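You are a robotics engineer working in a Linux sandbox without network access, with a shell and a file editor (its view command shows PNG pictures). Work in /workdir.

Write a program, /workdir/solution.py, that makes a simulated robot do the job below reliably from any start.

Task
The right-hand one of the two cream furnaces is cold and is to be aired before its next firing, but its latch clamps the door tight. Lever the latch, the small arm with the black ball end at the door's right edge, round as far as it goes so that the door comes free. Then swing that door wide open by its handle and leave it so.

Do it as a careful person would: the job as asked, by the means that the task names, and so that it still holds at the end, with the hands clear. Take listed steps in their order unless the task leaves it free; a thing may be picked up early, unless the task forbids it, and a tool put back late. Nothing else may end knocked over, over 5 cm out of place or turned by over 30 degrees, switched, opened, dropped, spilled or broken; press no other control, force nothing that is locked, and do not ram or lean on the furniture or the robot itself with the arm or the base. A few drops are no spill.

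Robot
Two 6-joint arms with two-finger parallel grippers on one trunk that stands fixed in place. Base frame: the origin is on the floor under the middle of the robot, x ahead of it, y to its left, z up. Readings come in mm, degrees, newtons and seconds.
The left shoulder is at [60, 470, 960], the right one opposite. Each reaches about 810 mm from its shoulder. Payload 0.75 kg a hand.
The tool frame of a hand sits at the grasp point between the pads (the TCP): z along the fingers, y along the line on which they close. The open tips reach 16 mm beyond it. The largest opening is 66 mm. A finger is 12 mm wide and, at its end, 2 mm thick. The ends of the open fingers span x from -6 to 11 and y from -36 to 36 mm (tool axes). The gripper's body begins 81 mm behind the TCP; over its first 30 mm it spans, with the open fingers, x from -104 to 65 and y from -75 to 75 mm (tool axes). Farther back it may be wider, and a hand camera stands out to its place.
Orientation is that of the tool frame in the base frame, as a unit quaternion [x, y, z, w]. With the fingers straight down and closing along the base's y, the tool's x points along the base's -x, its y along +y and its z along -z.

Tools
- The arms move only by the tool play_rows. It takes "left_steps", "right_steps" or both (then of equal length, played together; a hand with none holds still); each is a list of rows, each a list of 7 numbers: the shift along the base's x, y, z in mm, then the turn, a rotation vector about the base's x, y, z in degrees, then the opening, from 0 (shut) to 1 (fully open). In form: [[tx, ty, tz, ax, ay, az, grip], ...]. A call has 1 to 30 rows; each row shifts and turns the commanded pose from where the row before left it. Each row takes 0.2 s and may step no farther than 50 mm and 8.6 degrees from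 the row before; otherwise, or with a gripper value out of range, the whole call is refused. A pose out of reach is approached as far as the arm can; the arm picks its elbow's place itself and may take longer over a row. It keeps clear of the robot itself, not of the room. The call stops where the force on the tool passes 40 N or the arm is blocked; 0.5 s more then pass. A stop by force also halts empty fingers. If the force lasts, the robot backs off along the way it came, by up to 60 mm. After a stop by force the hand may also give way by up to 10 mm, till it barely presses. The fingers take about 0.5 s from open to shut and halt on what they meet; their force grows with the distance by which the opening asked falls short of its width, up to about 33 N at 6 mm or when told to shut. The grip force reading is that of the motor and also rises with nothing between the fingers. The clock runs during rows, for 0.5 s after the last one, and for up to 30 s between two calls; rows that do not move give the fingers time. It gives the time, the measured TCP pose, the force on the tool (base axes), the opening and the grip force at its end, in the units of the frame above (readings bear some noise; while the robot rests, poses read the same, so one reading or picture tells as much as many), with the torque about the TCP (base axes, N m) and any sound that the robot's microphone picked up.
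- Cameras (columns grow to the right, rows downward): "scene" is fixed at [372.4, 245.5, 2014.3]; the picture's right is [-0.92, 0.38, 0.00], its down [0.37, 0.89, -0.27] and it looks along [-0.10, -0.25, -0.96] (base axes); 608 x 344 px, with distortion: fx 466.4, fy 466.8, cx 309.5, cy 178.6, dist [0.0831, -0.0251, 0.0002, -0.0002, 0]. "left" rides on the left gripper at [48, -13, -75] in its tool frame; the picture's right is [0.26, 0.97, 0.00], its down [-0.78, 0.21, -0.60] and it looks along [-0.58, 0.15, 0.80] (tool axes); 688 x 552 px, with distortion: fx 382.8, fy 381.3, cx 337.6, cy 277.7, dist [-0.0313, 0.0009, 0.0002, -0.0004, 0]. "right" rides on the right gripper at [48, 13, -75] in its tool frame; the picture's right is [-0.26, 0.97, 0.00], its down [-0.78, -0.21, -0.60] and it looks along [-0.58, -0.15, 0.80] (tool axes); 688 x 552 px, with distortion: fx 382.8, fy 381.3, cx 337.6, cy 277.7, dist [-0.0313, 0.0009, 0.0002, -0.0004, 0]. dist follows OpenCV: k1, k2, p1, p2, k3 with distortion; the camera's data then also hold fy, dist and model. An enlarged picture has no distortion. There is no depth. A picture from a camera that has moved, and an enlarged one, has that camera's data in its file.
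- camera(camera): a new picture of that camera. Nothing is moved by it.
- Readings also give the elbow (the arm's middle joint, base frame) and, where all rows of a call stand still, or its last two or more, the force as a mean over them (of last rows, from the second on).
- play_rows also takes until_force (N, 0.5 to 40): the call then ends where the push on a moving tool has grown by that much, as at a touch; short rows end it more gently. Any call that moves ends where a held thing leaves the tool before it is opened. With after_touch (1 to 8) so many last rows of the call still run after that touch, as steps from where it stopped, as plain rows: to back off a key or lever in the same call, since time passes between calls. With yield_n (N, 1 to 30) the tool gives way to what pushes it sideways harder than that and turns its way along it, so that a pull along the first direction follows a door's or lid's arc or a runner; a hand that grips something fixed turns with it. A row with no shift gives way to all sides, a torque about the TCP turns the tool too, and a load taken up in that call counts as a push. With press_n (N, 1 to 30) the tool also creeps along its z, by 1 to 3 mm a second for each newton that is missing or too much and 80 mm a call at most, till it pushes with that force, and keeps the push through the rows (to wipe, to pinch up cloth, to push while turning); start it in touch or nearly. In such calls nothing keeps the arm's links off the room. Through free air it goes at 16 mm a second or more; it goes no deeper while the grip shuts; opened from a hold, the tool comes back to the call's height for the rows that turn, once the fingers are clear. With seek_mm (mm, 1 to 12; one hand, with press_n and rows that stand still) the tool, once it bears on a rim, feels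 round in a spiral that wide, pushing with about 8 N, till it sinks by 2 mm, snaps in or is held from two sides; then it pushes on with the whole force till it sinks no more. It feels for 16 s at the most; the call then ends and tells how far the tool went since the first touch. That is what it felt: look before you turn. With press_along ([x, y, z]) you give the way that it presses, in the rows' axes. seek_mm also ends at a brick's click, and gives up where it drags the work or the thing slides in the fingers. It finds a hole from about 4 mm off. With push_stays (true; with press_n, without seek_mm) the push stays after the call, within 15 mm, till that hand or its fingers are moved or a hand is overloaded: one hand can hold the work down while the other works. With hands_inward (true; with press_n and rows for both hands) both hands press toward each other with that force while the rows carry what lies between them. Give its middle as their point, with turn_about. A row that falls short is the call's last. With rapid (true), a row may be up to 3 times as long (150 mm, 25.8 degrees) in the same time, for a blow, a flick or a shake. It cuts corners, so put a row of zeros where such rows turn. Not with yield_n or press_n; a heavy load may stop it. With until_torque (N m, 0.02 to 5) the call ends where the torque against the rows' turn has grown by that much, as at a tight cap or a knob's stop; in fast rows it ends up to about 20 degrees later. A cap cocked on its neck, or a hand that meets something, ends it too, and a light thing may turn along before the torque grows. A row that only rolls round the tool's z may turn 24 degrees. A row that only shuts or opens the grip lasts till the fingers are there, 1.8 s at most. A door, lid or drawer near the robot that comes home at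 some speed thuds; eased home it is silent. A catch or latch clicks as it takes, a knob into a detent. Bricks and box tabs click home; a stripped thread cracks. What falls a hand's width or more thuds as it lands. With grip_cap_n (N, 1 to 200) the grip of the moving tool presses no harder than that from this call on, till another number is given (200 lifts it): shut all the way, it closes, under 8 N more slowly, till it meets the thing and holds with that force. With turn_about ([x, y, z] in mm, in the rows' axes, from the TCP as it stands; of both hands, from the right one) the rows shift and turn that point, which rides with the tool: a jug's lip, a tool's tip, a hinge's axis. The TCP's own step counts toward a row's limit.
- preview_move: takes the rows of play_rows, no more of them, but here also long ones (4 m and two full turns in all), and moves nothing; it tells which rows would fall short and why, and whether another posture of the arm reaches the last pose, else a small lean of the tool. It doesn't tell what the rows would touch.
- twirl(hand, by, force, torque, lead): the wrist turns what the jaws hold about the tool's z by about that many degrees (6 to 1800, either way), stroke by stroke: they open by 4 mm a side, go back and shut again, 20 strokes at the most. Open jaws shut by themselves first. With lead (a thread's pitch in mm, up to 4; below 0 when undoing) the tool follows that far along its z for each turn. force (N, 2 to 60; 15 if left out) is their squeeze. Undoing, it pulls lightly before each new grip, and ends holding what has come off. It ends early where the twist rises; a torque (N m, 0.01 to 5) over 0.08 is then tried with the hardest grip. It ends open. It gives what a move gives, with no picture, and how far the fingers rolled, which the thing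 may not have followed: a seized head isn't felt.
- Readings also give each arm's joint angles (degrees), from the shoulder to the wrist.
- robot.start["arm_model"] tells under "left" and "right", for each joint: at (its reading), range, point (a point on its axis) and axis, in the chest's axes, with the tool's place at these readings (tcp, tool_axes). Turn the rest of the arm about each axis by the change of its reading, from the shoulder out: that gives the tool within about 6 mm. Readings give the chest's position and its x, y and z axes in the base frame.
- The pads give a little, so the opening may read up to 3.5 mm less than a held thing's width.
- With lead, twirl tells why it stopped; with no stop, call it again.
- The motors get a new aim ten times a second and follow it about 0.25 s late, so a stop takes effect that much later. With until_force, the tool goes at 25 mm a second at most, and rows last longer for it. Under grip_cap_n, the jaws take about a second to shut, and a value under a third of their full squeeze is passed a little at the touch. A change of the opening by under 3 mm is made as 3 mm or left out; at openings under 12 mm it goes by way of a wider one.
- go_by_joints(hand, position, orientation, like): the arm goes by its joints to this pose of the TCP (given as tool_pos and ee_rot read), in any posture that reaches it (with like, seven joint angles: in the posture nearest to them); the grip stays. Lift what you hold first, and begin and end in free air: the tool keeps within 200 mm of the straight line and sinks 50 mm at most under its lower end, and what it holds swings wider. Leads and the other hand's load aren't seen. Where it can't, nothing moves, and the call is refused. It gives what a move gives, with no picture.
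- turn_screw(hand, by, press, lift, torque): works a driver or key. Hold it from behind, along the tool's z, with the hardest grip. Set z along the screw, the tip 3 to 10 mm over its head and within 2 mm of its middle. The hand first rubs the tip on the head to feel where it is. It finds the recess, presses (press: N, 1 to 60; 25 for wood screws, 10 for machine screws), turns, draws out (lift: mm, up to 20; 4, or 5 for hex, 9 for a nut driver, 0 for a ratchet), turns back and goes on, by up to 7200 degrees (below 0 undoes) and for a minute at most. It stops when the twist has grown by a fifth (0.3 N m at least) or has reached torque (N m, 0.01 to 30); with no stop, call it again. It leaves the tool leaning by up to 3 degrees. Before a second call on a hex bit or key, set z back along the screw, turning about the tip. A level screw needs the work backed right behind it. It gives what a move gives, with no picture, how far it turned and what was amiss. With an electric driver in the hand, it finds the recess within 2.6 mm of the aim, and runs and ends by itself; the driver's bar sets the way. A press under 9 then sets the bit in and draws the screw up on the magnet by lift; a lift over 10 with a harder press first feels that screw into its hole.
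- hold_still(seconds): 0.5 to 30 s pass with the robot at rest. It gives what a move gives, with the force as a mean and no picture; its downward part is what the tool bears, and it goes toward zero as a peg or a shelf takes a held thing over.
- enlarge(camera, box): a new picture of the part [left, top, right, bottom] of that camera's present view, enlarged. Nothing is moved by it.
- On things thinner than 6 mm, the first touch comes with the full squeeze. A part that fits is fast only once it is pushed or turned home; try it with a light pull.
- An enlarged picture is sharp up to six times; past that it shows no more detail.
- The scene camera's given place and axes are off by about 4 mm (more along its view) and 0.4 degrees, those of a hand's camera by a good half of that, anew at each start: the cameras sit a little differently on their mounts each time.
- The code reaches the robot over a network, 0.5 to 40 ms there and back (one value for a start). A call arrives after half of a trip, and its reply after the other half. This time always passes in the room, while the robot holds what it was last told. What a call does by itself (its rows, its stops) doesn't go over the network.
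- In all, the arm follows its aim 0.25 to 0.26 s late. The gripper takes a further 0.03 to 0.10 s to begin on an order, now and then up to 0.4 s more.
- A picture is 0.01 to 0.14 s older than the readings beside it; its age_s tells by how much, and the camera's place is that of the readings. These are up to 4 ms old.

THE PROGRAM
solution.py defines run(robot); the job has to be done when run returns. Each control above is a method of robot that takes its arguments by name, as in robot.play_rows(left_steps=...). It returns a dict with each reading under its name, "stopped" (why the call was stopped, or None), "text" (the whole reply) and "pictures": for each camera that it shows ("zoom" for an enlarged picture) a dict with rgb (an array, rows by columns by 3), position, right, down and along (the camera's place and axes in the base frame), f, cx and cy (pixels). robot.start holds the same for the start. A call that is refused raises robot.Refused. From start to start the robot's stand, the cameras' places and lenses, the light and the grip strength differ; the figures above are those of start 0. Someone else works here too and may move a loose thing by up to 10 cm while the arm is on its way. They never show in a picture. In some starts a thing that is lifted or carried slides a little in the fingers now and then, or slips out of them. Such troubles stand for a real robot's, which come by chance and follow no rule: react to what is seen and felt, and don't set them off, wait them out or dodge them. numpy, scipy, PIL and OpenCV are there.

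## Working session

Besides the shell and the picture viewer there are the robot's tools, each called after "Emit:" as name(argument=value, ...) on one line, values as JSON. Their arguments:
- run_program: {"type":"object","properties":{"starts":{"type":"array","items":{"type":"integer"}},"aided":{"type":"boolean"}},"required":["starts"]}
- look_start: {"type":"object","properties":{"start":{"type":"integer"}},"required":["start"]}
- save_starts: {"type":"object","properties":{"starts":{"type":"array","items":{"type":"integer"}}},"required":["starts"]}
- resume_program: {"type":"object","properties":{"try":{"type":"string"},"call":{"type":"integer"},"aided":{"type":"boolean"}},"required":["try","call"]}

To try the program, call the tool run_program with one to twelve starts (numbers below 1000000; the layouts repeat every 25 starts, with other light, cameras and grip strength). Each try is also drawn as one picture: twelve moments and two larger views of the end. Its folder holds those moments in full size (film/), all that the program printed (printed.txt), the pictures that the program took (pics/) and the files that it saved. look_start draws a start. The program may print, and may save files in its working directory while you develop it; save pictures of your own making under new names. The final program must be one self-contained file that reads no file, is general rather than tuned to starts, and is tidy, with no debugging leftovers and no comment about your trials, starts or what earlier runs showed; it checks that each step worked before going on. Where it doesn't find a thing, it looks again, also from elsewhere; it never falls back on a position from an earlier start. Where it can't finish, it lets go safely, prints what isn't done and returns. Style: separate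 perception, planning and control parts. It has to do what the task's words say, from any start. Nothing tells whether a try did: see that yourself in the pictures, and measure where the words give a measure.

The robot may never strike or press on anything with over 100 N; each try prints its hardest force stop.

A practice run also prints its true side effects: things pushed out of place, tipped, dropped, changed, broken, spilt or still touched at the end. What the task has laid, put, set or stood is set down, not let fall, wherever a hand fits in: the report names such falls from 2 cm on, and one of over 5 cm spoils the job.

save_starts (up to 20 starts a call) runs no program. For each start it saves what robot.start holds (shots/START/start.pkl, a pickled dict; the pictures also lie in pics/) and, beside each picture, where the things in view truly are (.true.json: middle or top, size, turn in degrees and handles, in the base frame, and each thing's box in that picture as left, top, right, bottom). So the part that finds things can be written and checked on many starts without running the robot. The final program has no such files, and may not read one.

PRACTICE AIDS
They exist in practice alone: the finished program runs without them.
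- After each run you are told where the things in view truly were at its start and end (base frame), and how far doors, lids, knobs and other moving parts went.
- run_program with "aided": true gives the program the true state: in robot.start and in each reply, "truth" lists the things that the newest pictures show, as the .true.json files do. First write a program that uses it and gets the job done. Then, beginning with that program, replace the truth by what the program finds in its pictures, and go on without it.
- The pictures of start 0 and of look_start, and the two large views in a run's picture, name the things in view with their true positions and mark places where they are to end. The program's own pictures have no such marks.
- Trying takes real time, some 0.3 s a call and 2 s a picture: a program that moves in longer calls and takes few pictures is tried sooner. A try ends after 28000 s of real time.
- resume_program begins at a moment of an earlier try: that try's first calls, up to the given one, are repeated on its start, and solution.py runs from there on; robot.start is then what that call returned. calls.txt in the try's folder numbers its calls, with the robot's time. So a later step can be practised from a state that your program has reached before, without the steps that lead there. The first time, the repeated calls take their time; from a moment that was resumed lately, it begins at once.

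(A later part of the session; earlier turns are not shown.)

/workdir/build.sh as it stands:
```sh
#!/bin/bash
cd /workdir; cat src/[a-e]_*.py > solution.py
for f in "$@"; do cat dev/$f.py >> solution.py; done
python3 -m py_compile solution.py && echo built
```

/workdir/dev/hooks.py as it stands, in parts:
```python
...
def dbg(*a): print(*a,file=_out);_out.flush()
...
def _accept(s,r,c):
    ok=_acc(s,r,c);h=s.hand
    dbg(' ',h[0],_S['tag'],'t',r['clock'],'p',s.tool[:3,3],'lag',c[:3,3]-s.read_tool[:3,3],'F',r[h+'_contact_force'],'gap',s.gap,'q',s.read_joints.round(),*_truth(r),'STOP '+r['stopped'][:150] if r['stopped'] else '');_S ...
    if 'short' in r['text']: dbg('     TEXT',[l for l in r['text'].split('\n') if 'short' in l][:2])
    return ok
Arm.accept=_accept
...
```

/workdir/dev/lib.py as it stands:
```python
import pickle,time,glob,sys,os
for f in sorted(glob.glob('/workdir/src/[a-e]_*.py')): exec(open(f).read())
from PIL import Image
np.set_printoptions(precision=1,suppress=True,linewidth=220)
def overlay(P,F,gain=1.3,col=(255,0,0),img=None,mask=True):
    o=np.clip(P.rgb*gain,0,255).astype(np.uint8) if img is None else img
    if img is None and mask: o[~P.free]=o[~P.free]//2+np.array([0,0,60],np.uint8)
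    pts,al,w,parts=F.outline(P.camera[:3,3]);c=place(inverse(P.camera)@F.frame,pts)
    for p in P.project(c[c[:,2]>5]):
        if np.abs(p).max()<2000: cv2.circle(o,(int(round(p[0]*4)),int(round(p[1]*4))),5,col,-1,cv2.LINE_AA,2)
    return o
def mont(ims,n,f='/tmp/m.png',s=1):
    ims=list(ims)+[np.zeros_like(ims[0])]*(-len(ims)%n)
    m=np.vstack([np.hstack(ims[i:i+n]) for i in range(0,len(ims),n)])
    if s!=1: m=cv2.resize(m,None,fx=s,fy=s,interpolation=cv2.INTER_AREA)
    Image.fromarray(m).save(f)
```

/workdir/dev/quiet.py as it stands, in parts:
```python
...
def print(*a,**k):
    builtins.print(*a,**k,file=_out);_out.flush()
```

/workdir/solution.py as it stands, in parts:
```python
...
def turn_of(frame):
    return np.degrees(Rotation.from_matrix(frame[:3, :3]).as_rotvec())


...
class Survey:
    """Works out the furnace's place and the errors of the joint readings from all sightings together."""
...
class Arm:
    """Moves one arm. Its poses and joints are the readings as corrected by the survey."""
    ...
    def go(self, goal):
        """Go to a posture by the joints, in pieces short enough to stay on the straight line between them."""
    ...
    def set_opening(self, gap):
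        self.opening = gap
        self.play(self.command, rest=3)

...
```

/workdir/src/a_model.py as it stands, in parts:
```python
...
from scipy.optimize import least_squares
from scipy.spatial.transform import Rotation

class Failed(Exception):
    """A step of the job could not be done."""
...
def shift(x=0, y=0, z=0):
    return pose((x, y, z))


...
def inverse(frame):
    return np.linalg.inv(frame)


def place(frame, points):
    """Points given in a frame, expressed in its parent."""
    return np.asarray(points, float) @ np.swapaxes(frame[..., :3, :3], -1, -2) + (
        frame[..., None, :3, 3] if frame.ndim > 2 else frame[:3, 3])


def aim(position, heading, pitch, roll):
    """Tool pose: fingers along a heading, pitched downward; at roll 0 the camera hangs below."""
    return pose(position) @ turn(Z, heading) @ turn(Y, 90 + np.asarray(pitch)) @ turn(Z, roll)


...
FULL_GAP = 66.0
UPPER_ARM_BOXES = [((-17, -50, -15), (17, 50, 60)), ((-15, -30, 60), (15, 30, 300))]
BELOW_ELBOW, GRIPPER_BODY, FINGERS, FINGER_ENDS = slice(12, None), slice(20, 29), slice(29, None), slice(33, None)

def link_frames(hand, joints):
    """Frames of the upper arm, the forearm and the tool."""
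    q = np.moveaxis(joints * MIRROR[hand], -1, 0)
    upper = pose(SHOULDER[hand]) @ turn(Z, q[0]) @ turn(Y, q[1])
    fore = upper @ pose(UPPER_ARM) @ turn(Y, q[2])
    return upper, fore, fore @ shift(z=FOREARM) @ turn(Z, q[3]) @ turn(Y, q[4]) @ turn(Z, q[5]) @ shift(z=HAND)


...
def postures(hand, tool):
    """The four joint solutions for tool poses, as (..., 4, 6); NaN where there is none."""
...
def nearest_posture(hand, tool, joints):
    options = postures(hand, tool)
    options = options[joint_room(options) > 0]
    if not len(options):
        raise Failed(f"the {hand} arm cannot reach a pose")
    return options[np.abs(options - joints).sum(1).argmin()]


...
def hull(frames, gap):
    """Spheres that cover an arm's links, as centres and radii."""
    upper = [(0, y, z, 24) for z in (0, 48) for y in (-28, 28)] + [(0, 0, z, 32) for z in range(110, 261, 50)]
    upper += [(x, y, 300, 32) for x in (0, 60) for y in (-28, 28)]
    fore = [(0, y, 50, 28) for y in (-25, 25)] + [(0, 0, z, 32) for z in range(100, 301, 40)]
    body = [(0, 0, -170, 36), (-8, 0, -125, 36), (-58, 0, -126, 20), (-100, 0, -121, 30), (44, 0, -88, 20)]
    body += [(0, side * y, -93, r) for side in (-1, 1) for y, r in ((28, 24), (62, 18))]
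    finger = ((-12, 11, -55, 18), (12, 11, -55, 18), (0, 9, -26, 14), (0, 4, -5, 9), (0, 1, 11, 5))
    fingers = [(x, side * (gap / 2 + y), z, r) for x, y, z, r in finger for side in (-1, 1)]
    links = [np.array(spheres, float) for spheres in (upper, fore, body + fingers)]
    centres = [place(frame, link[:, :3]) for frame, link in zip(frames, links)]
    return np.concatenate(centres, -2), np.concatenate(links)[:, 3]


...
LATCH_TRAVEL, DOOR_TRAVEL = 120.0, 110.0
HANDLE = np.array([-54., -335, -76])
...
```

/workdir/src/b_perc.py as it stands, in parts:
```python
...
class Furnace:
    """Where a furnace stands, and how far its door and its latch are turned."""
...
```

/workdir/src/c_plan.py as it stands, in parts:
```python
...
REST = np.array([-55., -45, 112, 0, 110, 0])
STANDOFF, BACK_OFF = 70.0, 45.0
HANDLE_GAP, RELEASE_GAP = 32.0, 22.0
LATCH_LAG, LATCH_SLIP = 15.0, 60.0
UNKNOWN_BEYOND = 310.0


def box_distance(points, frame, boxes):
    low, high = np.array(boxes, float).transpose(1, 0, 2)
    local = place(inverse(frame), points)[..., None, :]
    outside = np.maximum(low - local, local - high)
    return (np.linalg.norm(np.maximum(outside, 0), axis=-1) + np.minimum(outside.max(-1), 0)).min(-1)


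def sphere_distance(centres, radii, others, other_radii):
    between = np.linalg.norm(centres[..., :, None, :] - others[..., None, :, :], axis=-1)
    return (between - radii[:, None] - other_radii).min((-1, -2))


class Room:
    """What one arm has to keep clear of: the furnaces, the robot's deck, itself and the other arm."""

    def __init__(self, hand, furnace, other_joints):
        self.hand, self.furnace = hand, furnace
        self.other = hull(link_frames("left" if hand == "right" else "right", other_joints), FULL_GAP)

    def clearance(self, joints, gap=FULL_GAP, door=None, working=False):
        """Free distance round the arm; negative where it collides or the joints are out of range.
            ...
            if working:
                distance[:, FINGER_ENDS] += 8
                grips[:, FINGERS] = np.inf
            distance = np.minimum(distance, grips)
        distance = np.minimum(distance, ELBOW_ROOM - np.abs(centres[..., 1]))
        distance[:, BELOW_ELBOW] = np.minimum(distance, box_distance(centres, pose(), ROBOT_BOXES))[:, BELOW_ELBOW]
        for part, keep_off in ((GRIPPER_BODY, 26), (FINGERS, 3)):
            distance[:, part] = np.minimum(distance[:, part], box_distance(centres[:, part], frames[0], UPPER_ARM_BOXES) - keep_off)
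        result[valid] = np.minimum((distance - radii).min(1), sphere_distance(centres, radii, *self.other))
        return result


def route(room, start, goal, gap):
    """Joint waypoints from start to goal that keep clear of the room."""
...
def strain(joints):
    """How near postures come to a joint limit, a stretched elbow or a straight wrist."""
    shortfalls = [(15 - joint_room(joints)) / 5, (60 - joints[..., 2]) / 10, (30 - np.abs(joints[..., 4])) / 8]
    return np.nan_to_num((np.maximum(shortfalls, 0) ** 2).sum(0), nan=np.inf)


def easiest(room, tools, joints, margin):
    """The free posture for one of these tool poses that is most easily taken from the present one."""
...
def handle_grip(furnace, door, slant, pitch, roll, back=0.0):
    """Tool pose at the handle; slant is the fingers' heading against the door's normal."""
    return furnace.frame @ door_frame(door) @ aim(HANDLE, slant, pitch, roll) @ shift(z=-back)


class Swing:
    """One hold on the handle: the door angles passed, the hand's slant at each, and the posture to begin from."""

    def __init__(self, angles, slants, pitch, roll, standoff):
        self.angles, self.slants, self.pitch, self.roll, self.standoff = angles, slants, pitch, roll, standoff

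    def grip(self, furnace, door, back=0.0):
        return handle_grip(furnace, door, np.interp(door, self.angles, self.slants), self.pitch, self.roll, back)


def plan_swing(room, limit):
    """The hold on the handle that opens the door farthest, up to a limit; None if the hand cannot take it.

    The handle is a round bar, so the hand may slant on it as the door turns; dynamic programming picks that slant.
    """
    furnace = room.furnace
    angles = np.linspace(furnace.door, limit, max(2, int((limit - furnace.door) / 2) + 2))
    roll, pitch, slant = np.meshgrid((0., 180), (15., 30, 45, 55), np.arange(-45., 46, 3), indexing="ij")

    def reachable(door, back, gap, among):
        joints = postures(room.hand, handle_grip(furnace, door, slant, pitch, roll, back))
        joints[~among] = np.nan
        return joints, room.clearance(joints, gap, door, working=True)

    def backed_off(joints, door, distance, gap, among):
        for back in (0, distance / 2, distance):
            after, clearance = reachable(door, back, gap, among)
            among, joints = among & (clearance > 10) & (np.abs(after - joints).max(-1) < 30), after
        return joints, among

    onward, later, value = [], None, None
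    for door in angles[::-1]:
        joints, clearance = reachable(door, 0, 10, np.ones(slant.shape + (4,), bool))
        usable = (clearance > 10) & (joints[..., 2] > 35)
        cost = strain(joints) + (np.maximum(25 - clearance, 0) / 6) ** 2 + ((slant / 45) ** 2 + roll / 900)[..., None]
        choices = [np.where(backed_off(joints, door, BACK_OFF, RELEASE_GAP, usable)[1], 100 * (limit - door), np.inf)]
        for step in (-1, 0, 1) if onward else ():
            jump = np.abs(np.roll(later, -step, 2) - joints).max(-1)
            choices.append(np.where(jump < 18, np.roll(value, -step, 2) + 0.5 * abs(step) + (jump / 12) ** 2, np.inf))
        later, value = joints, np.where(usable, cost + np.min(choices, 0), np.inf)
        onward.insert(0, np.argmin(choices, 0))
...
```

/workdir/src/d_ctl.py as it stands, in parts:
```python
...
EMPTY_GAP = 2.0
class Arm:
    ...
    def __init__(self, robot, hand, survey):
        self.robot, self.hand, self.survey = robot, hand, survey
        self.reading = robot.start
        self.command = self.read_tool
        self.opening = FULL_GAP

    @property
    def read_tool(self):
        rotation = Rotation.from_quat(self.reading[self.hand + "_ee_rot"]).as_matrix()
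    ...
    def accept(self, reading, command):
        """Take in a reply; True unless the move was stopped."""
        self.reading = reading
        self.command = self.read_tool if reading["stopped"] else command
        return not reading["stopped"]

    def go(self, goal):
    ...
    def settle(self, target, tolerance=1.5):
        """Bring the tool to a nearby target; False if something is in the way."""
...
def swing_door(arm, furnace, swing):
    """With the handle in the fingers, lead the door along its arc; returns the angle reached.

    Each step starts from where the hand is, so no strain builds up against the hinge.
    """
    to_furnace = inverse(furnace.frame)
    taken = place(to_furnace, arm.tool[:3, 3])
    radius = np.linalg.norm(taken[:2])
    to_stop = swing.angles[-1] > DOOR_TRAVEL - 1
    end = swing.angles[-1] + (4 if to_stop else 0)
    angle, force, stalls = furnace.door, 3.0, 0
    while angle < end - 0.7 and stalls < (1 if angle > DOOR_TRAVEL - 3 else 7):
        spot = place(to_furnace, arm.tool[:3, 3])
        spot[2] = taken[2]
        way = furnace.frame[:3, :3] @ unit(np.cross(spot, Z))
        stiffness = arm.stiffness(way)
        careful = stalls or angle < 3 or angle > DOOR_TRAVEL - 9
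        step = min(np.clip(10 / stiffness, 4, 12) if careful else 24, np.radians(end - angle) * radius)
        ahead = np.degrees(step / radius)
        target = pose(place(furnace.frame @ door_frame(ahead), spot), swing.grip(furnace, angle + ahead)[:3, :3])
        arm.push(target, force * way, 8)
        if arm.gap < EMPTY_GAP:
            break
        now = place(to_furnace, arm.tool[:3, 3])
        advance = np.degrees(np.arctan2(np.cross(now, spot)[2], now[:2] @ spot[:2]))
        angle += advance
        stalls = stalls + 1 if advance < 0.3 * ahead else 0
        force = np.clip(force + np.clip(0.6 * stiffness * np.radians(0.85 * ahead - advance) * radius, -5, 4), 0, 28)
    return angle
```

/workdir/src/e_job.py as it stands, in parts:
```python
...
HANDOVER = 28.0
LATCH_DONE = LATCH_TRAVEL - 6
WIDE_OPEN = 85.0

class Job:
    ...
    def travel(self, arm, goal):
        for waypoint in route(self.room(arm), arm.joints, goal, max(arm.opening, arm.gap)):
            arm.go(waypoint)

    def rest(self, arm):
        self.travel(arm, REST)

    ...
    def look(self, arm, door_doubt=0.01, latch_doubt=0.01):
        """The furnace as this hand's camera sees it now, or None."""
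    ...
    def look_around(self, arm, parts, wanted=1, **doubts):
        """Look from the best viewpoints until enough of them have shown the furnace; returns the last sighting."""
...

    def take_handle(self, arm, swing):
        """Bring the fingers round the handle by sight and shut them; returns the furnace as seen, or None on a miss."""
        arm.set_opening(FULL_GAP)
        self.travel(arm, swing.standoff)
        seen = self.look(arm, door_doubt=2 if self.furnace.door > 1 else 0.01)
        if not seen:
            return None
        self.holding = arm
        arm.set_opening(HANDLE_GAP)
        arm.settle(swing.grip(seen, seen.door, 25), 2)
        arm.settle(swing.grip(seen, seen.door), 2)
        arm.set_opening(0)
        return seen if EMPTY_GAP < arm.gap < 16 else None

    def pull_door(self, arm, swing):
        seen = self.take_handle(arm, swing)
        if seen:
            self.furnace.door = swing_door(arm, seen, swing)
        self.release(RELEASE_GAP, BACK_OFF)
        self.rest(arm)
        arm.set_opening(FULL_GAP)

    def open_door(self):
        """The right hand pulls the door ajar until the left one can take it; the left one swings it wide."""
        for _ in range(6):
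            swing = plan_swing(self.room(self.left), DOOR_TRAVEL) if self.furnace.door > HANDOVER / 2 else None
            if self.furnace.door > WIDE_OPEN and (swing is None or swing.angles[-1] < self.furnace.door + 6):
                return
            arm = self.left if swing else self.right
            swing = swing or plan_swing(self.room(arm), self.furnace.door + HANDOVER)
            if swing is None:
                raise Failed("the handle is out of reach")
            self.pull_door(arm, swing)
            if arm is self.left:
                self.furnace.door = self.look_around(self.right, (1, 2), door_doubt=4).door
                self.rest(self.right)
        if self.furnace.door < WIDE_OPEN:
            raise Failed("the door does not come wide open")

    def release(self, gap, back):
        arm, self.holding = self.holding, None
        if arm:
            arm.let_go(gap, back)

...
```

```bash
cd /workdir && python3 - <<'E'
s=open('src/c_plan.py').read()
a=s.index('class Swing:')
s=s[:a]+'''class Swing:
    """One hold on the handle: the door angles passed, the hand's slant at each, and the posture to begin from."""

    def __init__(self, angles, slants, pitch, roll, standoff):
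        self.angles, self.slants, self.pitch, self.roll, self.standoff = angles, slants, pitch, roll, standoff

    def grip(self, furnace, door, back=0.0):
        return handle_grip(furnace, door, np.interp(door, self.angles, self.slants), self.pitch, self.roll, back)


def plan_swing(room, limit):
    """The first of the holds on the handle that open the door farthest, up to a limit; None if none is worth taking.

    The handle is a round bar, so the hand may slant on it as the door turns. Dynamic programming, from the limit
    backward, picks that slant and the angle at which to let go or to take a new hold.
    """
    furnace = room.furnace
    angles = np.linspace(furnace.door, limit, max(2, int((limit - furnace.door) / 2) + 2))
    roll, pitch, slant = np.meshgrid((0., 180), (10., 20, 30, 40, 55), np.arange(-42., 43, 3), indexing="ij")

    def reachable(door, back, gap, among):
        joints = postures(room.hand, handle_grip(furnace, door, slant, pitch, roll, back))
        joints[~among] = np.nan
        return joints, room.clearance(joints, gap, door, working=True)

    def backed_off(joints, door, distances, gap, among):
        for back in distances:
            after, clearance = reachable(door, back, gap, among)
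            among, joints = among & (clearance > 10) & (np.abs(after - joints).max(-1) < 30), after
        return joints, among

    onward, later, value = [], np.full(slant.shape + (4, 6), np.nan), np.full(slant.shape + (4,), np.inf)
    for door in angles[::-1]:
        joints, clearance = reachable(door, 0, 10, np.ones(value.shape, bool))
        usable = (clearance > 10) & (joints[..., 2] > 35)
        cost = strain(joints) + (np.maximum(25 - clearance, 0) / 6) ** 2 + ((slant / 45) ** 2 + roll / 900)[..., None]
        choices = []
        for step in (-1, 0, 1):
            jump = np.abs(np.roll(later, -step, 2) - joints).max(-1)
            choices.append(np.where(jump < 15, np.roll(value, -step, 2) + 0.5 * abs(step) + (jump / 8) ** 2, np.inf))
        going_on = cost + np.min(choices, 0)
        square = usable & np.isfinite(going_on) & (np.abs(slant) <= 33)[..., None]
        standoff, can_come = backed_off(joints, door, (0, STANDOFF / 2, STANDOFF), HANDLE_GAP, square)
        new_hold = np.where(can_come, going_on + HOLD_COST + (slant[..., None] / 10) ** 2, np.inf)
        letting_go = min(DEGREE_WORTH * (limit - door), new_hold.min())
        can_leave = backed_off(joints, door, (0, BACK_OFF), RELEASE_GAP, usable & ~(going_on < cost + letting_go))[1]
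        choices.append(np.where(can_leave, letting_go, np.inf))
        later, value = joints, np.where(usable, cost + np.min(choices, 0), np.inf)
        onward.insert(0, np.argmin(choices, 0))

    if not new_hold.min() < DEGREE_WORTH * (limit - furnace.door):
        return None
    r, p, s, branch = first = np.unravel_index(new_hold.argmin(), value.shape)
    slants = []
    for choice in onward:
        slants.append(slant[r, p, s])
        if choice[r, p, s, branch] == 3:
            break
        s += choice[r, p, s, branch] - 1
    return Swing(angles[:len(slants)], slants, pitch[r, p, 0], roll[r, p, 0], standoff[first])
'''
s=s.replace("UNKNOWN_BEYOND = 310.0\n","UNKNOWN_BEYOND = 310.0\nDEGREE_WORTH, HOLD_COST = 40.0, 80.0\n")
a=s.index('def box_distance(');b=s.index('class Room:')
s=s[:a]+'''def box_distance(points, frame, boxes):
    """Distance from each point to the nearest of some boxes; negative inside."""
    local = np.moveaxis(place(inverse(frame), points), -1, 0)
    distances = []
    for low, high in boxes:
        x, y, z = (np.maximum(a - v, v - b) for a, b, v in zip(low, high, local))
        outside = np.sqrt(np.maximum(x, 0) ** 2 + np.maximum(y, 0) ** 2 + np.maximum(z, 0) ** 2)
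        distances.append(outside + np.minimum(np.maximum(np.maximum(x, y), z), 0))
    return np.min(distances, 0)


def sphere_distance(points, centres, radii):
    """Distance from each point to the nearest of some spheres."""
    return (cdist(points.reshape(-1, 3), centres) - radii).min(1).reshape(points.shape[:-1])


'''+s[b:]
s=s.replace("""        result[valid] = np.minimum((distance - radii).min(1), sphere_distance(centres, radii, *self.other))
""","""        result[valid] = (np.minimum(distance, sphere_distance(centres, *self.other)) - radii).min(1)
""")
open('src/c_plan.py','w').write(s)
s=open('src/a_model.py').read()
s=s.replace("from scipy.spatial.transform","from scipy.spatial.distance import cdist\nfrom scipy.spatial.transform")
open('src/a_model.py','w').write(s)
E
cat > dev/explore2.py <<'E'
exec(open('/workdir/dev/lib.py').read())
for name,xy in (('C',(396,295)),('C+',(402,300)),('C-',(391,289)),('A',(596,245)),('B',(546,245)),('D',(596,195))):
  d0=28
  while d0<109:
    F=Furnace(shift(*xy,1066),d0,120)
    room=Room('left',F,REST)
    t=time.time();S=plan_swing(room,110)
    if S is None: print(name,d0,None);break
    print(name,'%.1f'%d0,'end %.1f'%S.angles[-1],'pitch',S.pitch,'roll',S.roll,'slants',np.array(S.slants)[::4],S.slants[-1],'t %.1f'%(time.time()-t))
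    q=S.standoff;cl=[];qs=[]
    for a in S.angles:
        q=nearest_posture('left',S.grip(F,a),q);cl.append(room.clearance(q[None],10,a,True)[0]);qs.append(q)
    print('   ',S.standoff.round(),qs[-1].round(),'minJ5',np.abs(np.array(qs)[:,4]).min().round(),'maxjump',np.abs(np.diff(qs,axis=0)).max().round(),np.array(cl).round()[::3],cl[-1].round())
    d0=S.angles[-1]
E
python3 dev/explore2.py
```

```text
C 28.0 end 74.9 pitch 40.0 roll 0.0 slants [0. 0. 0. 0. 0. 0. 0.] 0.0 t 1.8
    [ 98.   2. 107. -54.  63.  92.] [123. -57. 158. -47.  52.  69.] minJ5 43.0 maxjump 4.0 [22. 22. 22. 22. 22. 22. 22. 22. 22.] 22.0
C 74.9 end 96.3 pitch 55.0 roll 180.0 slants [-30. -33. -33.] -33.0 t 0.4
    [ 58. -59. 140.  26.  74. 131.] [ -3. -57. 151.  27. 109.  51.] minJ5 53.0 maxjump 12.0 [19. 18. 18. 18.] 15.0
C 96.33333333333334 None
C+ 28.0 end 74.9 pitch 40.0 roll 0.0 slants [0. 0. 0. 0. 0. 0. 0.] 0.0 t 1.7
    [ 98.   1. 108. 126. -63. -88.] [ 122.  -60.  158.  135.  -52. -114.] minJ5 42.0 maxjump 4.0 [22. 22. 22. 22. 22. 22. 22. 22. 22.] 22.0
C+ 74.9 end 94.4 pitch 55.0 roll 180.0 slants [-30. -30. -30.] -30.0 t 0.4
    [ 52. -59. 140.  28.  77. 126.] [ -3. -58. 151.  29. 108.  56.] minJ5 55.0 maxjump 10.0 [19. 17. 19. 19.] 19.0
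C+ 94.38095238095238 None
C- 28.0 end 76.8 pitch 40.0 roll 0.0 slants [0. 0. 0. 0. 0. 0. 0.] 0.0 t 1.8
    [ 99.   3. 105. 126. -64. -87.] [ 127.  -59.  158.  133.  -54. -110.] minJ5 43.0 maxjump 4.0 [22. 22. 22. 22. 22. 22. 22. 22. 22.] 22.0
C- 76.8 end 90.5 pitch 55.0 roll 180.0 slants [-30. -33.] -33.0 t 0.4
    [ 57. -60. 140.  27.  76. 129.] [ 26. -61. 152.  35.  94.  83.] minJ5 54.0 maxjump 12.0 [19. 18. 18.] 18.0
C- 90.5 end 100.2 pitch 55.0 roll 180.0 slants [33. 42.] 42.0 t 0.2
    [  4. -93. 139.  29. 109. 142.] [ 30. -97. 152.  16.  92. 157.] minJ5 92.0 maxjump 15.0 [11. 12.] 11.0
C- 100.23809523809524 None
A 28.0 end 110.0 pitch 40.0 roll 0.0 slants [-33. -33. -33. -30. -21.  -9.   0.   0.   0.   0.   0.] 0.0 t 2.4
    [ 54.   8.  98.  14.  24. -17.] [ -16.   -4.  122.   38.   95. -135.] minJ5 20.0 maxjump 7.0 [20. 20. 20. 20. 20. 20. 20. 21. 22. 22. 22. 22. 22. 22. 22.] 22.0
B 28.0 end 110.0 pitch 40.0 roll 0.0 slants [-33. -33. -33. -33. -27. -15.  -3.   0.   0.   0.   0.] 0.0 t 2.5
    [ 60.   3. 104.   2.  22.  -2.] [ -19.  -12.  132.   37.   96. -137.] minJ5 16.0 maxjump 8.0 [20. 20. 20. 20. 20. 20. 20. 21. 21. 22. 22. 22. 22. 22. 22.] 22.0
D 28.0 end 110.0 pitch 10.0 roll 0.0 slants [ 0.  0.  0.  0.  0.  0.  0.  0.  0.  3. 15.] 21.0 t 2.6
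    [ 77.  26.  99.  74. -51. -54.] [ -20.    1.  140. -111.  -94.   36.] minJ5 40.0 maxjump 7.0 [19. 19. 19. 19. 19. 19. 19. 19. 19. 19. 19. 19. 19. 18. 18.] 18.0
```

```bash
cd /workdir && cat src/[a-d]_*.py > solution.py && cat >> solution.py <<'E'

import pickle,re
def run(robot):
    S=Survey();L,R=Arm(robot,'left',S),Arm(robot,'right',S)
    F=Furnace(shift(396,295,1066));res=[]
    L.set_opening(5)
    def row(a,b): return [*(b[:3,3]-a[:3,3]).tolist(),*turn_of(b@inverse(a)).tolist(),0.0]
    def scan(roll,slants,pitches,d0=76):
      for up in (0,10):
        for s in slants:
            for p in pitches:
                doors=np.r_[np.arange(d0,92,3.),np.arange(93,104,.5)]
                Ts=[L.command,shift(0,-20,40+up)@handle_grip(F,d0,s,p,roll)]+[shift(z=up)@handle_grip(F,d,s,p,roll) for d in doors]
                try: t=robot.preview_move(left_steps=[row(a,b) for a,b in zip(Ts,Ts[1:])])['text']
                except robot.Refused as e: t='REFUSED '+str(e)
                m=re.search(r'\(row (\d+): ([^;]*);',t)
                d=104 if not m else 0 if int(m.group(1))<3 else doors[int(m.group(1))-3]
                res.append((roll,s,p,up,L.joints,d,m.group(2) if m else t))
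    L.go(np.array([0,-40,100,0,60,0.]))
    L.go(np.array([58,-59,140,26,74,131.]))
    scan(180,(-42,-36,-30,-24),(50,55,60,65))
    L.go(np.array([10,-80,120,20,100,140.]))
    L.go(np.array([4,-93,139,29,109,142.]))
    scan(180,(24,33,42),(50,55,60,65),91)
    pickle.dump(res,open('res.pkl','wb'))
    for i in range(0,len(res),4): print(res[i][:2],'up',res[i][3],[(r[2],float(r[5]),'' if 'body' in r[6] else r[6][:20]) for r in res[i:i+4]])
E
```

```text
(no output)
```

Emit:
run_program(starts=[3], aided=true)

```text
start 3: the program crashed; ended at 11 s after 40 calls; force stops 0; side effects: furnace2 latch was not taken as far as it goes; furnace2 door was not taken as far as it goes; picture: runs/021_start3/film.png
truly, at the start (base frame, mm): right furnace latch middle [552.0, -131.0, 1066.0], turned to -0.0 degrees (shut 0.0, open 120.0); right furnace door middle [596.0, 58.0, 1073.0], turned to 0.0 degrees (shut 0.0, open 110.0); left furnace latch middle [552.0, 403.0, 1066.0], turned to -0.0 degrees (shut 0.0, open 120.0); left furnace door middle [596.0, 592.0, 1073.0], turned to 0.0 degrees (shut 0.0, open 110.0); left furnace controller heat dial middle [674.0, 549.0, 1366.0], turned to 0.0 degrees (shut 0.0, open 120.0); left furnace controller power switch middle [683.0, 449.0, 1367.0], turned to 24.0 degrees (shut 0.0, open 24.0)
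truly, at the end (base frame, mm): right furnace latch middle [552.0, -131.0, 1066.0], turned to -0.0 degrees (shut 0.0, open 120.0); right furnace door middle [596.0, 58.0, 1073.0], turned to 0.0 degrees (shut 0.0, open 110.0)
truly, parts that move: right furnace latch turns from 0 (shut) to 120 (open) degrees: -0 at the start, -0 to -0 on the way, -0 at the end; right furnace door turns from 0 (shut) to 110 (open) degrees: 0 at the start, 0 to 0 on the way, 0 at the end; left furnace latch turns from 0 (shut) to 120 (open) degrees: -0 at the start, -0 to -0 on the way, -0 at the end; left furnace door turns from 0 (shut) to 110 (open) degrees: 0 at the start, 0 to 0 on the way, 0 at the end; left furnace controller heat dial turns from 0 (shut) to 120 (open) degrees: 0 at the start, 0 to 0 on the way, 0 at the end; left furnace controller power switch turns from 0 (shut) to 24 (open) degrees: 24 at the start, 24 to 24 on the way, 24 at the end
Traceback (most recent call last):
  File "solution.py", line 735, in go
    reading = self.robot.go_by_joints(
Refused: it found no way there; nothing moved

During handling of the above exception, another exception occurred:

Traceback (most recent call last):
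  File "solution.py", line 862, in run
    L.go(np.array([4,-93,139,29,109,142.]))
    ~~~~^^^^^^^^^^^^^^^^^^^^^^^^^^^^^^^^^^^
  File "solution.py", line 739, in go
    raise Failed(f"the {self.hand} arm refused a move: {refusal}")
<run_path>.Failed: the left arm refused a move: it found no way there; nothing moved
```

```bash
cd /workdir && python3 - <<'E'
s=open('solution.py').read()
s=s.replace("""    L.go(np.array([10,-80,120,20,100,140.]))
    L.go(np.array([4,-93,139,29,109,142.]))
    scan(180,(24,33,42),(50,55,60,65),91)
""","")
open('solution.py','w').write(s)
E
```

```text
(no output)
```

Emit:
run_program(starts=[3], aided=true)

```text
start 3: the program ran to its end; ended at 8 s after 37 calls; force stops 0; side effects: furnace2 latch was not taken as far as it goes; furnace2 door was not taken as far as it goes; picture: runs/022_start3/film.png
truly, at the start (base frame, mm): right furnace latch middle [552.0, -131.0, 1066.0], turned to -0.0 degrees (shut 0.0, open 120.0); right furnace door middle [596.0, 58.0, 1073.0], turned to 0.0 degrees (shut 0.0, open 110.0); left furnace latch middle [552.0, 403.0, 1066.0], turned to -0.0 degrees (shut 0.0, open 120.0); left furnace door middle [596.0, 592.0, 1073.0], turned to 0.0 degrees (shut 0.0, open 110.0); left furnace controller heat dial middle [674.0, 549.0, 1366.0], turned to 0.0 degrees (shut 0.0, open 120.0); left furnace controller power switch middle [683.0, 449.0, 1367.0], turned to 24.0 degrees (shut 0.0, open 24.0)
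truly, at the end (base frame, mm): right furnace latch middle [552.0, -131.0, 1066.0], turned to -0.0 degrees (shut 0.0, open 120.0); right furnace door middle [596.0, 58.0, 1073.0], turned to 0.0 degrees (shut 0.0, open 110.0)
truly, parts that move: right furnace latch turns from 0 (shut) to 120 (open) degrees: -0 at the start, -0 to -0 on the way, -0 at the end; right furnace door turns from 0 (shut) to 110 (open) degrees: 0 at the start, 0 to 0 on the way, 0 at the end; left furnace latch turns from 0 (shut) to 120 (open) degrees: -0 at the start, -0 to -0 on the way, -0 at the end; left furnace door turns from 0 (shut) to 110 (open) degrees: 0 at the start, 0 to 0 on the way, 0 at the end; left furnace controller heat dial turns from 0 (shut) to 120 (open) degrees: 0 at the start, 0 to 0 on the way, 0 at the end; left furnace controller power switch turns from 0 (shut) to 24 (open) degrees: 24 at the start, 24 to 24 on the way, 24 at the end
(180, -42) up 0 [(50, 97.0, ''), (55, 99.0, ''), (60, 100.0, ''), (65, 101.5, '')]
(180, -36) up 0 [(50, 95.5, ''), (55, 97.5, ''), (60, 99.5, ''), (65, 101.0, '')]
(180, -30) up 0 [(50, 93.5, ''), (55, 96.0, ''), (60, 98.0, ''), (65, 100.5, '')]
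(180, -24) up 0 [(50, 91.0, ''), (55, 94.5, ''), (60, 97.0, ''), (65, 99.5, '')]
(180, -42) up 10 [(50, 98.0, ''), (55, 99.5, ''), (60, 101.0, ''), (65, 102.0, '')]
(180, -36) up 10 [(50, 96.5, ''), (55, 98.5, ''), (60, 100.0, ''), (65, 101.5, '')]
(180, -30) up 10 [(50, 95.0, ''), (55, 97.0, ''), (60, 99.5, ''), (65, 101.5, '')]
(180, -24) up 10 [(50, 93.5, ''), (55, 96.0, ''), (60, 98.0, ''), (65, 100.5, '')]
```

```bash
cd /workdir && python3 - <<'E'
s=open('src/a_model.py').read()
s=s.replace("(-100, 0, -121, 30), (44, 0, -88, 20)]\n    body += [(0, side * y, -93, r) for side in (-1, 1) for y, r in ((28, 24), (62, 18))]",
"(-100, 0, -121, 30)]\n    body += [(x, side * y, z, r) for side in (-1, 1) for x, y, z, r in ((0, 28, -93, 24), (0, 62, -93, 18), (53, 13, -82, 12))]")
s=s.replace("slice(12, None), slice(20, 29), slice(29, None), slice(33, None)","slice(12, None), slice(20, 30), slice(30, None), slice(34, None)")
open('src/a_model.py','w').write(s)
E
cat > dev/prevfit3.py <<'E'
exec(open('/workdir/dev/lib.py').read())
import re
F=Furnace(shift(396,295,1066));D=[]
for roll,s,p,q0,t in pickle.load(open('runs/020_start3/res.pkl','rb')):
    m=re.search(r'\(row (\d+): ([^;]*);',t)
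    if not m or 'body' not in m.group(2) or int(m.group(1))<4: continue
    D.append((roll,s,p,0,q0,80+int(m.group(1))-2-0.5))
D+=[r[:5]+(r[5]-.25,) for r in pickle.load(open('runs/022_start3/res.pkl','rb'))]
out=[]
for roll,s,p,up,q0,door in D:
    q=postures('left',shift(z=up)@handle_grip(F,door,s,p,roll));q=q[np.abs(q-q0).sum(1).argmin()] if s>0 else q[0]
    fr=link_frames('left',q);c,r=hull(fr,5);d=box_distance(c,fr[0],UPPER_ARM_BOXES)-r
    out.append((d[GRIPPER_BODY].min(),d[30:34].min(),d[34:36].min(),d[36:].min()))
out=np.array(out)
for (roll,s,p,up,q0,door),o in list(zip(D,out))[-32:]: print(s,p,up,door,o.round(),end='\n' if p==65 else ' | ')
print(np.sort(out,0)[[0,3,8,20,40]])
E
python3 dev/prevfit3.py
```

```text
-42 50 0 96.75 [51. 35. 18. 19.] | -42 55 0 98.75 [57. 41. 19. 12.] | -42 60 0 99.75 [61. 45. 23. 11.] | -42 65 0 101.25 [66. 48. 26.  5.]
-36 50 0 95.25 [46. 31. 19. 26.] | -36 55 0 97.25 [53. 36. 18. 17.] | -36 60 0 99.25 [58. 41. 20. 11.] | -36 65 0 100.75 [63. 46. 24.  7.]
-30 50 0 93.25 [43. 28. 26. 37.] | -30 55 0 95.75 [50. 33. 20. 25.] | -30 60 0 97.75 [55. 38. 20. 17.] | -30 65 0 100.25 [61. 43. 22. 10.]
-24 50 0 90.75 [37. 31. 40. 53.] | -24 55 0 94.25 [49. 30. 25. 33.] | -24 60 0 96.75 [54. 35. 20. 21.] | -24 65 0 99.25 [59. 41. 20. 12.]
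-42 50 10 97.75 [60. 44. 24. 19.] | -42 55 10 99.25 [66. 49. 27. 17.] | -42 60 10 100.75 [71. 53. 31. 12.] | -42 65 10 101.75 [75. 56. 34. 12.]
-36 50 10 96.25 [55. 39. 23. 24.] | -36 55 10 98.25 [62. 45. 24. 18.] | -36 60 10 99.75 [68. 50. 28. 15.] | -36 65 10 101.25 [72. 54. 32. 11.]
-30 50 10 94.75 [53. 35. 25. 30.] | -30 55 10 96.75 [59. 41. 24. 23.] | -30 60 10 99.25 [65. 47. 26. 16.] | -30 65 10 101.25 [71. 52. 30. 10.]
-24 50 10 93.25 [52. 32. 29. 38.] | -24 55 10 95.75 [58. 38. 24. 26.] | -24 60 10 97.75 [64. 44. 25. 21.] | -24 65 10 100.25 [69. 49. 28. 13.]
[[10.5 26.4 14.1  4.7]
 [23.7 27.4 16.   6.8]
 [28.6 28.5 18.   8.5]
 [33.6 32.5 19.4 12.1]
 [48.  37.7 21.8 17.2]]
```

```bash
cd /workdir && python3 - <<'E'
s=open('src/c_plan.py').read()
s=s.replace("int((limit - furnace.door) / 2) + 2","int(limit - furnace.door) + 2")
s=s.replace("np.where(jump < 15, np.roll(value, -step, 2) + 0.5 * abs(step) + (jump / 8) ** 2, np.inf)","np.where(jump < 10, np.roll(value, -step, 2) + abs(step) + (jump / 4) ** 2, np.inf)")
s=s.replace("DEGREE_WORTH, HOLD_COST = 40.0, 80.0","DEGREE_WORTH, HOLD_COST = 60.0, 180.0")
s=s.replace("HANDLE_GAP, RELEASE_GAP = 32.0, 22.0","HANDLE_GAP, RELEASE_GAP, GRIP_BACK = 32.0, 20.0, 3.0")
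s=s.replace("aim(HANDLE, slant, pitch, roll) @ shift(z=-back)","aim(HANDLE, slant, pitch, roll) @ shift(z=-back - GRIP_BACK)")
s=s.replace("usable = (clearance > 10) & (joints[..., 2] > 35)","usable = (clearance > 10) & (joints[..., 1] > -80) & (joints[..., 2] > 35)")
s=s.replace("joints, clearance = reachable(door, 0, 10, np.ones","joints, clearance = reachable(door, 0, 6, np.ones")
s=s.replace("backed_off(joints, door, (0, BACK_OFF), RELEASE_GAP","backed_off(joints, door, (BACK_OFF / 2, BACK_OFF), RELEASE_GAP")
s+='''

def lookout(room, swing):
    """The posture from which to see the handle before a hold: the standoff itself, unless the camera looks down there."""
    if not swing.roll:
        return swing.standoff
    rolls = np.array([0., -45, 45])
    return easiest(room, handle_grip(room.furnace, swing.angles[0], swing.slants[0], swing.pitch, rolls, STANDOFF + 40), swing.standoff, 15)
'''
open('src/c_plan.py','w').write(s)

s=open('src/d_ctl.py').read()
s=s.replace('''        """Take in a reply; True unless the move was stopped."""
        self.reading = reading
        self.command = self.read_tool if reading["stopped"] else command
        return not reading["stopped"]
''','''        """Take in a reply; True unless the move was stopped or fell short."""
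        self.reading = reading
        self.fell_short = "out of reach" in reading["text"]
        done = not (reading["stopped"] or self.fell_short)
        self.command = command if done else self.read_tool
        return done
''')
s=s.replace("        self.opening = FULL_GAP\n\n","        self.opening = FULL_GAP\n        self.fell_short = False\n\n",1)
s=s.replace('''        angle += advance
        stalls''','''        angle += advance
        if arm.fell_short:
            break
        stalls''')
open('src/d_ctl.py','w').write(s)

s=open('src/e_job.py').read()
a=s.index('    def take_handle(');b=s.index('    def release(')
s=s[:a]+'''    def take_handle(self, arm, swing):
        """Bring the fingers round the handle by sight and shut them; returns the furnace as seen, or None on a miss."""
        self.travel(arm, lookout(self.room(arm), swing))
        arm.set_opening(FULL_GAP)
        seen = self.look(arm, door_doubt=2 if self.furnace.door > 1 else 0.01)
        if not seen:
            return None
        arm.set_opening(HANDLE_GAP)
        self.travel(arm, swing.standoff)
        self.holding = arm
        arm.settle(swing.grip(seen, seen.door, 25), 2)
        arm.settle(swing.grip(seen, seen.door), 2)
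        arm.set_opening(0)
        return seen if EMPTY_GAP < arm.gap < 16 else None

    def pull_door(self, arm, limit):
        """Swing the door toward a limit with one hand, hold after hold, until no further hold is worth taking."""
        for _ in range(3):
            swing = plan_swing(self.room(arm), limit)
            seen = swing and self.take_handle(arm, swing)
            if seen:
                self.furnace.door = swing_door(arm, seen, swing)
            self.release(RELEASE_GAP, BACK_OFF)
            if not seen:
                break
        self.rest(arm)
        arm.set_opening(FULL_GAP)

    def open_door(self):
        """The right hand pulls the door ajar, the left one swings it wide, and the right camera checks it."""
        for _ in range(4):
            if self.furnace.door < HANDOVER / 2:
                self.pull_door(self.right, HANDOVER)
            if self.furnace.door > HANDOVER / 2:
                self.pull_door(self.left, DOOR_TRAVEL)
            self.furnace.door = max(self.look_around(self.right, (1, 2), door_doubt=4).door, 0)
            self.rest(self.right)
            if self.furnace.door > WIDE_OPEN and plan_swing(self.room(self.left), DOOR_TRAVEL) is None:
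                return
        if self.furnace.door < WIDE_OPEN:
            raise Failed("the door does not come wide open")

'''+s[b:]
s=s.replace("WIDE_OPEN = 85.0","WIDE_OPEN = 0.85 * DOOR_TRAVEL")
open('src/e_job.py','w').write(s)
s=open('dev/hooks.py').read()
s=s.replace("if 'short' in r['text']: dbg('     TEXT',[l for l in r['text'].split('\\n') if 'short' in l][:2])","if 'short' in r['text']: dbg('     TEXT STOP',[l[:160] for l in r['text'].split('\\n') if 'short' in l][:2])")
open('dev/hooks.py','w').write(s)
E
sed -i 's/room.clearance(q\[None\],10,a,True)/room.clearance(q[None],6,a,True)/; s/\[::4\]/[::6]/; s/round()\[::3\]/round()[::6]/' dev/explore2.py; cat >> dev/explore2.py <<'E'
    if S.roll: l=lookout(room,S);print('    lookout',l,room.clearance(l[None]),len(route(room,l,S.standoff,32)))
E
python3 dev/explore2.py; cat dev/brief.sh
```

```text
C 28.0 end 84.3 pitch 40.0 roll 0.0 slants [ 6.  6.  6.  6.  6.  6.  6. 12. 15. 33.] 42.0 t 3.6
    [100.   5. 102. -53.  70.  96.] [157. -41. 152. -44.  94. 121.] minJ5 50.0 maxjump 4.0 [23. 23. 23. 23. 23. 23. 23. 23. 23. 23.] 20.0
C 84.3 end 98.1 pitch 55.0 roll 180.0 slants [-27. -27. -30.] -36.0 t 0.5
    [  9. -63. 141.  36. 107.  87.] [ -6. -53. 149.  23. 111.  43.] minJ5 75.0 maxjump 6.0 [13. 14. 13.] 10.0
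    lookout [-11.4 -58.7 133.4  34.3 121.1 -63.7] [38.1] 1
C 98.144578313253 None
C+ 28.0 end 84.3 pitch 40.0 roll 0.0 slants [ 6.  6.  6.  6.  6.  6.  6. 12. 15. 33.] 42.0 t 3.6
    [ 99.   4. 103. -53.  69.  96.] [158. -43. 153. -44.  96. 121.] minJ5 49.0 maxjump 4.0 [23. 23. 23. 23. 23. 23. 23. 23. 23. 23.] 20.0
C+ 84.3 end 97.2 pitch 55.0 roll 180.0 slants [-27. -27. -30.] -33.0 t 0.4
    [  4. -61. 140.  35. 109.  82.] [ -9. -54. 149.  24. 110.  44.] minJ5 79.0 maxjump 5.0 [14. 14. 13.] 11.0
    lookout [-14.4 -57.2 133.   33.2 121.7 -67.3] [38.1] 1
C+ 97.1566265060241 None
C- 28.0 end 85.3 pitch 40.0 roll 0.0 slants [ 6.  6.  6.  6.  6.  6.  6.  9. 12. 30.] 42.0 t 3.8
    [100.   6. 100. -53.  70.  96.] [158. -41. 151. -44.  94. 122.] minJ5 50.0 maxjump 4.0 [23. 23. 23. 23. 23. 23. 23. 23. 23. 23.] 20.0
C- 85.3 end 99.1 pitch 55.0 roll 180.0 slants [-27. -27. -33.] -39.0 t 0.4
    [ 11. -63. 141.  36. 107.  88.] [ -2. -53. 149.  23. 110.  43.] minJ5 75.0 maxjump 6.0 [12. 14. 12.] 11.0
    lookout [-10.6 -59.1 133.4  34.4 121.4 -63.6] [38.1] 1
C- 99.13253012048193 None
A 28.0 end 110.0 pitch 10.0 roll 0.0 slants [ 0.  0.  0.  0.  0.  0.  0.  0.  0.  0.  0.  3. 18. 33.] 36.0 t 5.1
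    [ 76.  18. 111.  69. -51. -47.] [ -36.   -3.  145. -112.  -94.   35.] minJ5 42.0 maxjump 4.0 [22. 22. 22. 22. 22. 22. 22. 22. 22. 22. 22. 22. 21. 21.] 21.0
B 28.0 end 110.0 pitch 40.0 roll 0.0 slants [-33. -33. -33. -33. -33. -27. -21. -18. -12.  -9.  -9.  -9.  -9.  -9.] -9.0 t 5.0
    [ 60.   3. 105.   2.  22.  -2.] [ -16.   -9.  128.   33.   99. -141.] minJ5 17.0 maxjump 4.0 [23. 23. 23. 23. 23. 23. 23. 23. 23. 23. 23. 23. 23. 23.] 23.0
D 28.0 end 110.0 pitch 10.0 roll 0.0 slants [ 0.  0.  0.  0.  0.  0.  0.  0.  0.  0.  0.  0.  3. 18.] 21.0 t 5.2
    [ 77.  25.  99.  74. -51. -54.] [ -21.    1.  140. -112.  -94.   36.] minJ5 40.0 maxjump 4.0 [22. 22. 22. 22. 22. 22. 22. 22. 22. 22. 22. 22. 22. 21.] 21.0
#!/bin/bash
for d in "$@"; do echo "== $d"; grep -E 'FIT|BALL|push|STOP|TEXT|^<<|gap [0-9]\.' $d/out.txt | sed -E 's/ t [0-9.]+ p / /; s/lag \[[^]]*\] //; s/q \[[^]]*\]//; s/np.float64//g; s/array//g; s/ +/ /g' | cut -c1-170; done
```

```bash
cd /workdir && sed -i 's/going_on + HOLD_COST + (slant\[..., None\] \/ 10) \*\* 2/going_on + HOLD_COST + 15 * cost + (slant[..., None] \/ 5) ** 2/' src/c_plan.py && python3 dev/explore2.py | cut -c1-200 && ./build.sh hooks
```

```text
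C 28.0 end 80.4 pitch 40.0 roll 0.0 slants [3. 3. 3. 3. 3. 3. 6. 9. 9.] 24.0 t 3.7
    [ 99.   3. 104. -53.  67.  94.] [151. -49. 155. -50.  84. 105.] minJ5 47.0 maxjump 4.0 [24. 24. 24. 24. 24. 24. 23. 23. 23.] 23.0
C 80.4 end 98.1 pitch 55.0 roll 180.0 slants [-27. -27. -27. -36.] -36.0 t 0.6
    [ 33. -63. 141.  33.  91. 110.] [ -6. -53. 149.  23. 111.  43.] minJ5 63.0 maxjump 6.0 [14. 14. 14. 10.] 10.0
    lookout [  7.6 -61.5 133.9  37.  109.9 -42.5] [38.1] 1
C 98.144578313253 None
C+ 28.0 end 95.2 pitch 40.0 roll 0.0 slants [ -6.  -6. -24. -27. -27. -27. -27. -27. -27. -39. -42. -42.] -42.0 t 3.5
    [ 96.  -3. 112. -54.  57.  88.] [  -9.  -41.  152.   28.  112. -146.] minJ5 15.0 maxjump 10.0 [23. 23. 23. 23. 23. 23. 23. 23. 23. 21. 12. 15.] 11.0
C+ 95.18072289156626 None
C- 28.0 end 81.3 pitch 40.0 roll 0.0 slants [ 3.  3.  3.  3.  3.  3.  6.  9.  9. 24.] 24.0 t 3.8
    [100.   4. 103. -53.  68.  94.] [153. -48. 155. -50.  84. 106.] minJ5 47.0 maxjump 4.0 [24. 24. 24. 24. 24. 24. 23. 23. 23. 23.] 23.0
C- 81.3 end 99.1 pitch 55.0 roll 180.0 slants [-27. -27. -27. -39.] -39.0 t 0.6
    [ 36. -64. 141.  33.  91. 112.] [ -2. -53. 149.  23. 110.  43.] minJ5 63.0 maxjump 6.0 [14. 13. 14. 11.] 11.0
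    lookout [  9.2 -61.9 134.   37.  109.8 -41.8] [38.1] 1
C- 99.13253012048193 None
A 28.0 end 110.0 pitch 10.0 roll 0.0 slants [ 0.  0.  0.  0.  0.  0.  0.  0.  0.  0.  0.  3. 18. 33.] 36.0 t 5.2
    [ 76.  18. 111.  69. -51. -47.] [ -36.   -3.  145. -112.  -94.   35.] minJ5 42.0 maxjump 4.0 [22. 22. 22. 22. 22. 22. 22. 22. 22. 22. 22. 22. 21. 21.] 21.0
B 28.0 end 110.0 pitch 40.0 roll 0.0 slants [ 3.  3.  3.  6. 12. 15. 18. 18. 18. 18. 18. 18. 18. 18.] 18.0 t 5.1
    [ 77.  13.  91. -50.  52.  76.] [ -26.  -20.  138.   43.   91. -129.] minJ5 18.0 maxjump 9.0 [24. 24. 24. 23. 23. 23. 23. 23. 23. 23. 23. 23. 23. 23.] 23.0
D 28.0 end 110.0 pitch 10.0 roll 0.0 slants [ 0.  0.  0.  0.  0.  0.  0.  0.  0.  0.  0.  0.  3. 18.] 21.0 t 4.9
    [ 77.  25.  99.  74. -51. -54.] [ -21.    1.  140. -112.  -94.   36.] minJ5 40.0 maxjump 4.0 [22. 22. 22. 22. 22. 22. 22. 22. 22. 22. 22. 22. 22. 21.] 21.0
built
```

```bash
cd /workdir && python3 - <<'E'
s=open('src/c_plan.py').read()
s=s.replace("letting_go = min(DEGREE_WORTH * (limit - door), new_hold.min())","letting_go = min(DEGREE_WORTH * (limit - door) * (1 + (limit - door) / 10), new_hold.min())")
s=s.replace("    if not new_hold.min() < DEGREE_WORTH * (limit - furnace.door):\n","    if np.isinf(new_hold.min()):\n")
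s=s.replace("    return Swing(angles[:len(slants)], slants, pitch[r, p, 0], roll[r, p, 0], standoff[first])",
"""    angles = angles[:len(slants)]
    return Swing(angles, slants, pitch[r, p, 0], roll[r, p, 0], standoff[first]) if np.ptp(angles) > LEAST_GAIN else None""")
s=s.replace("DEGREE_WORTH, HOLD_COST = 60.0, 180.0","DEGREE_WORTH, HOLD_COST, LEAST_GAIN = 60.0, 180.0, 3.0")
open('src/c_plan.py','w').write(s)
E
python3 dev/explore2.py | grep -v "^ " | cut -c1-200 && ./build.sh hooks
```

```text
C 28.0 end 80.4 pitch 40.0 roll 0.0 slants [3. 3. 3. 3. 3. 3. 6. 9. 9.] 24.0 t 3.6
C 80.4 end 98.1 pitch 55.0 roll 180.0 slants [-27. -27. -27. -36.] -36.0 t 0.6
C 98.144578313253 None
C+ 28.0 end 84.3 pitch 40.0 roll 0.0 slants [ 3.  3.  3.  3.  3.  3.  6. 12. 15. 33.] 42.0 t 3.5
C+ 84.3 end 97.2 pitch 55.0 roll 180.0 slants [-27. -27. -30.] -33.0 t 0.4
C+ 97.1566265060241 None
C- 28.0 end 81.3 pitch 40.0 roll 0.0 slants [ 3.  3.  3.  3.  3.  3.  6.  9.  9. 24.] 24.0 t 3.7
C- 81.3 end 99.1 pitch 55.0 roll 180.0 slants [-27. -27. -27. -39.] -39.0 t 0.5
C- 99.13253012048193 None
A 28.0 end 110.0 pitch 10.0 roll 0.0 slants [ 0.  0.  0.  0.  0.  0.  0.  0.  0.  0.  0.  3. 18. 33.] 36.0 t 5.0
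B 28.0 end 110.0 pitch 40.0 roll 0.0 slants [ 3.  3.  3.  6. 12. 15. 18. 18. 18. 18. 18. 18. 18. 18.] 18.0 t 5.0
D 28.0 end 110.0 pitch 10.0 roll 0.0 slants [ 0.  0.  0.  0.  0.  0.  0.  0.  0.  0.  0.  0.  3. 18.] 21.0 t 5.2
built
```

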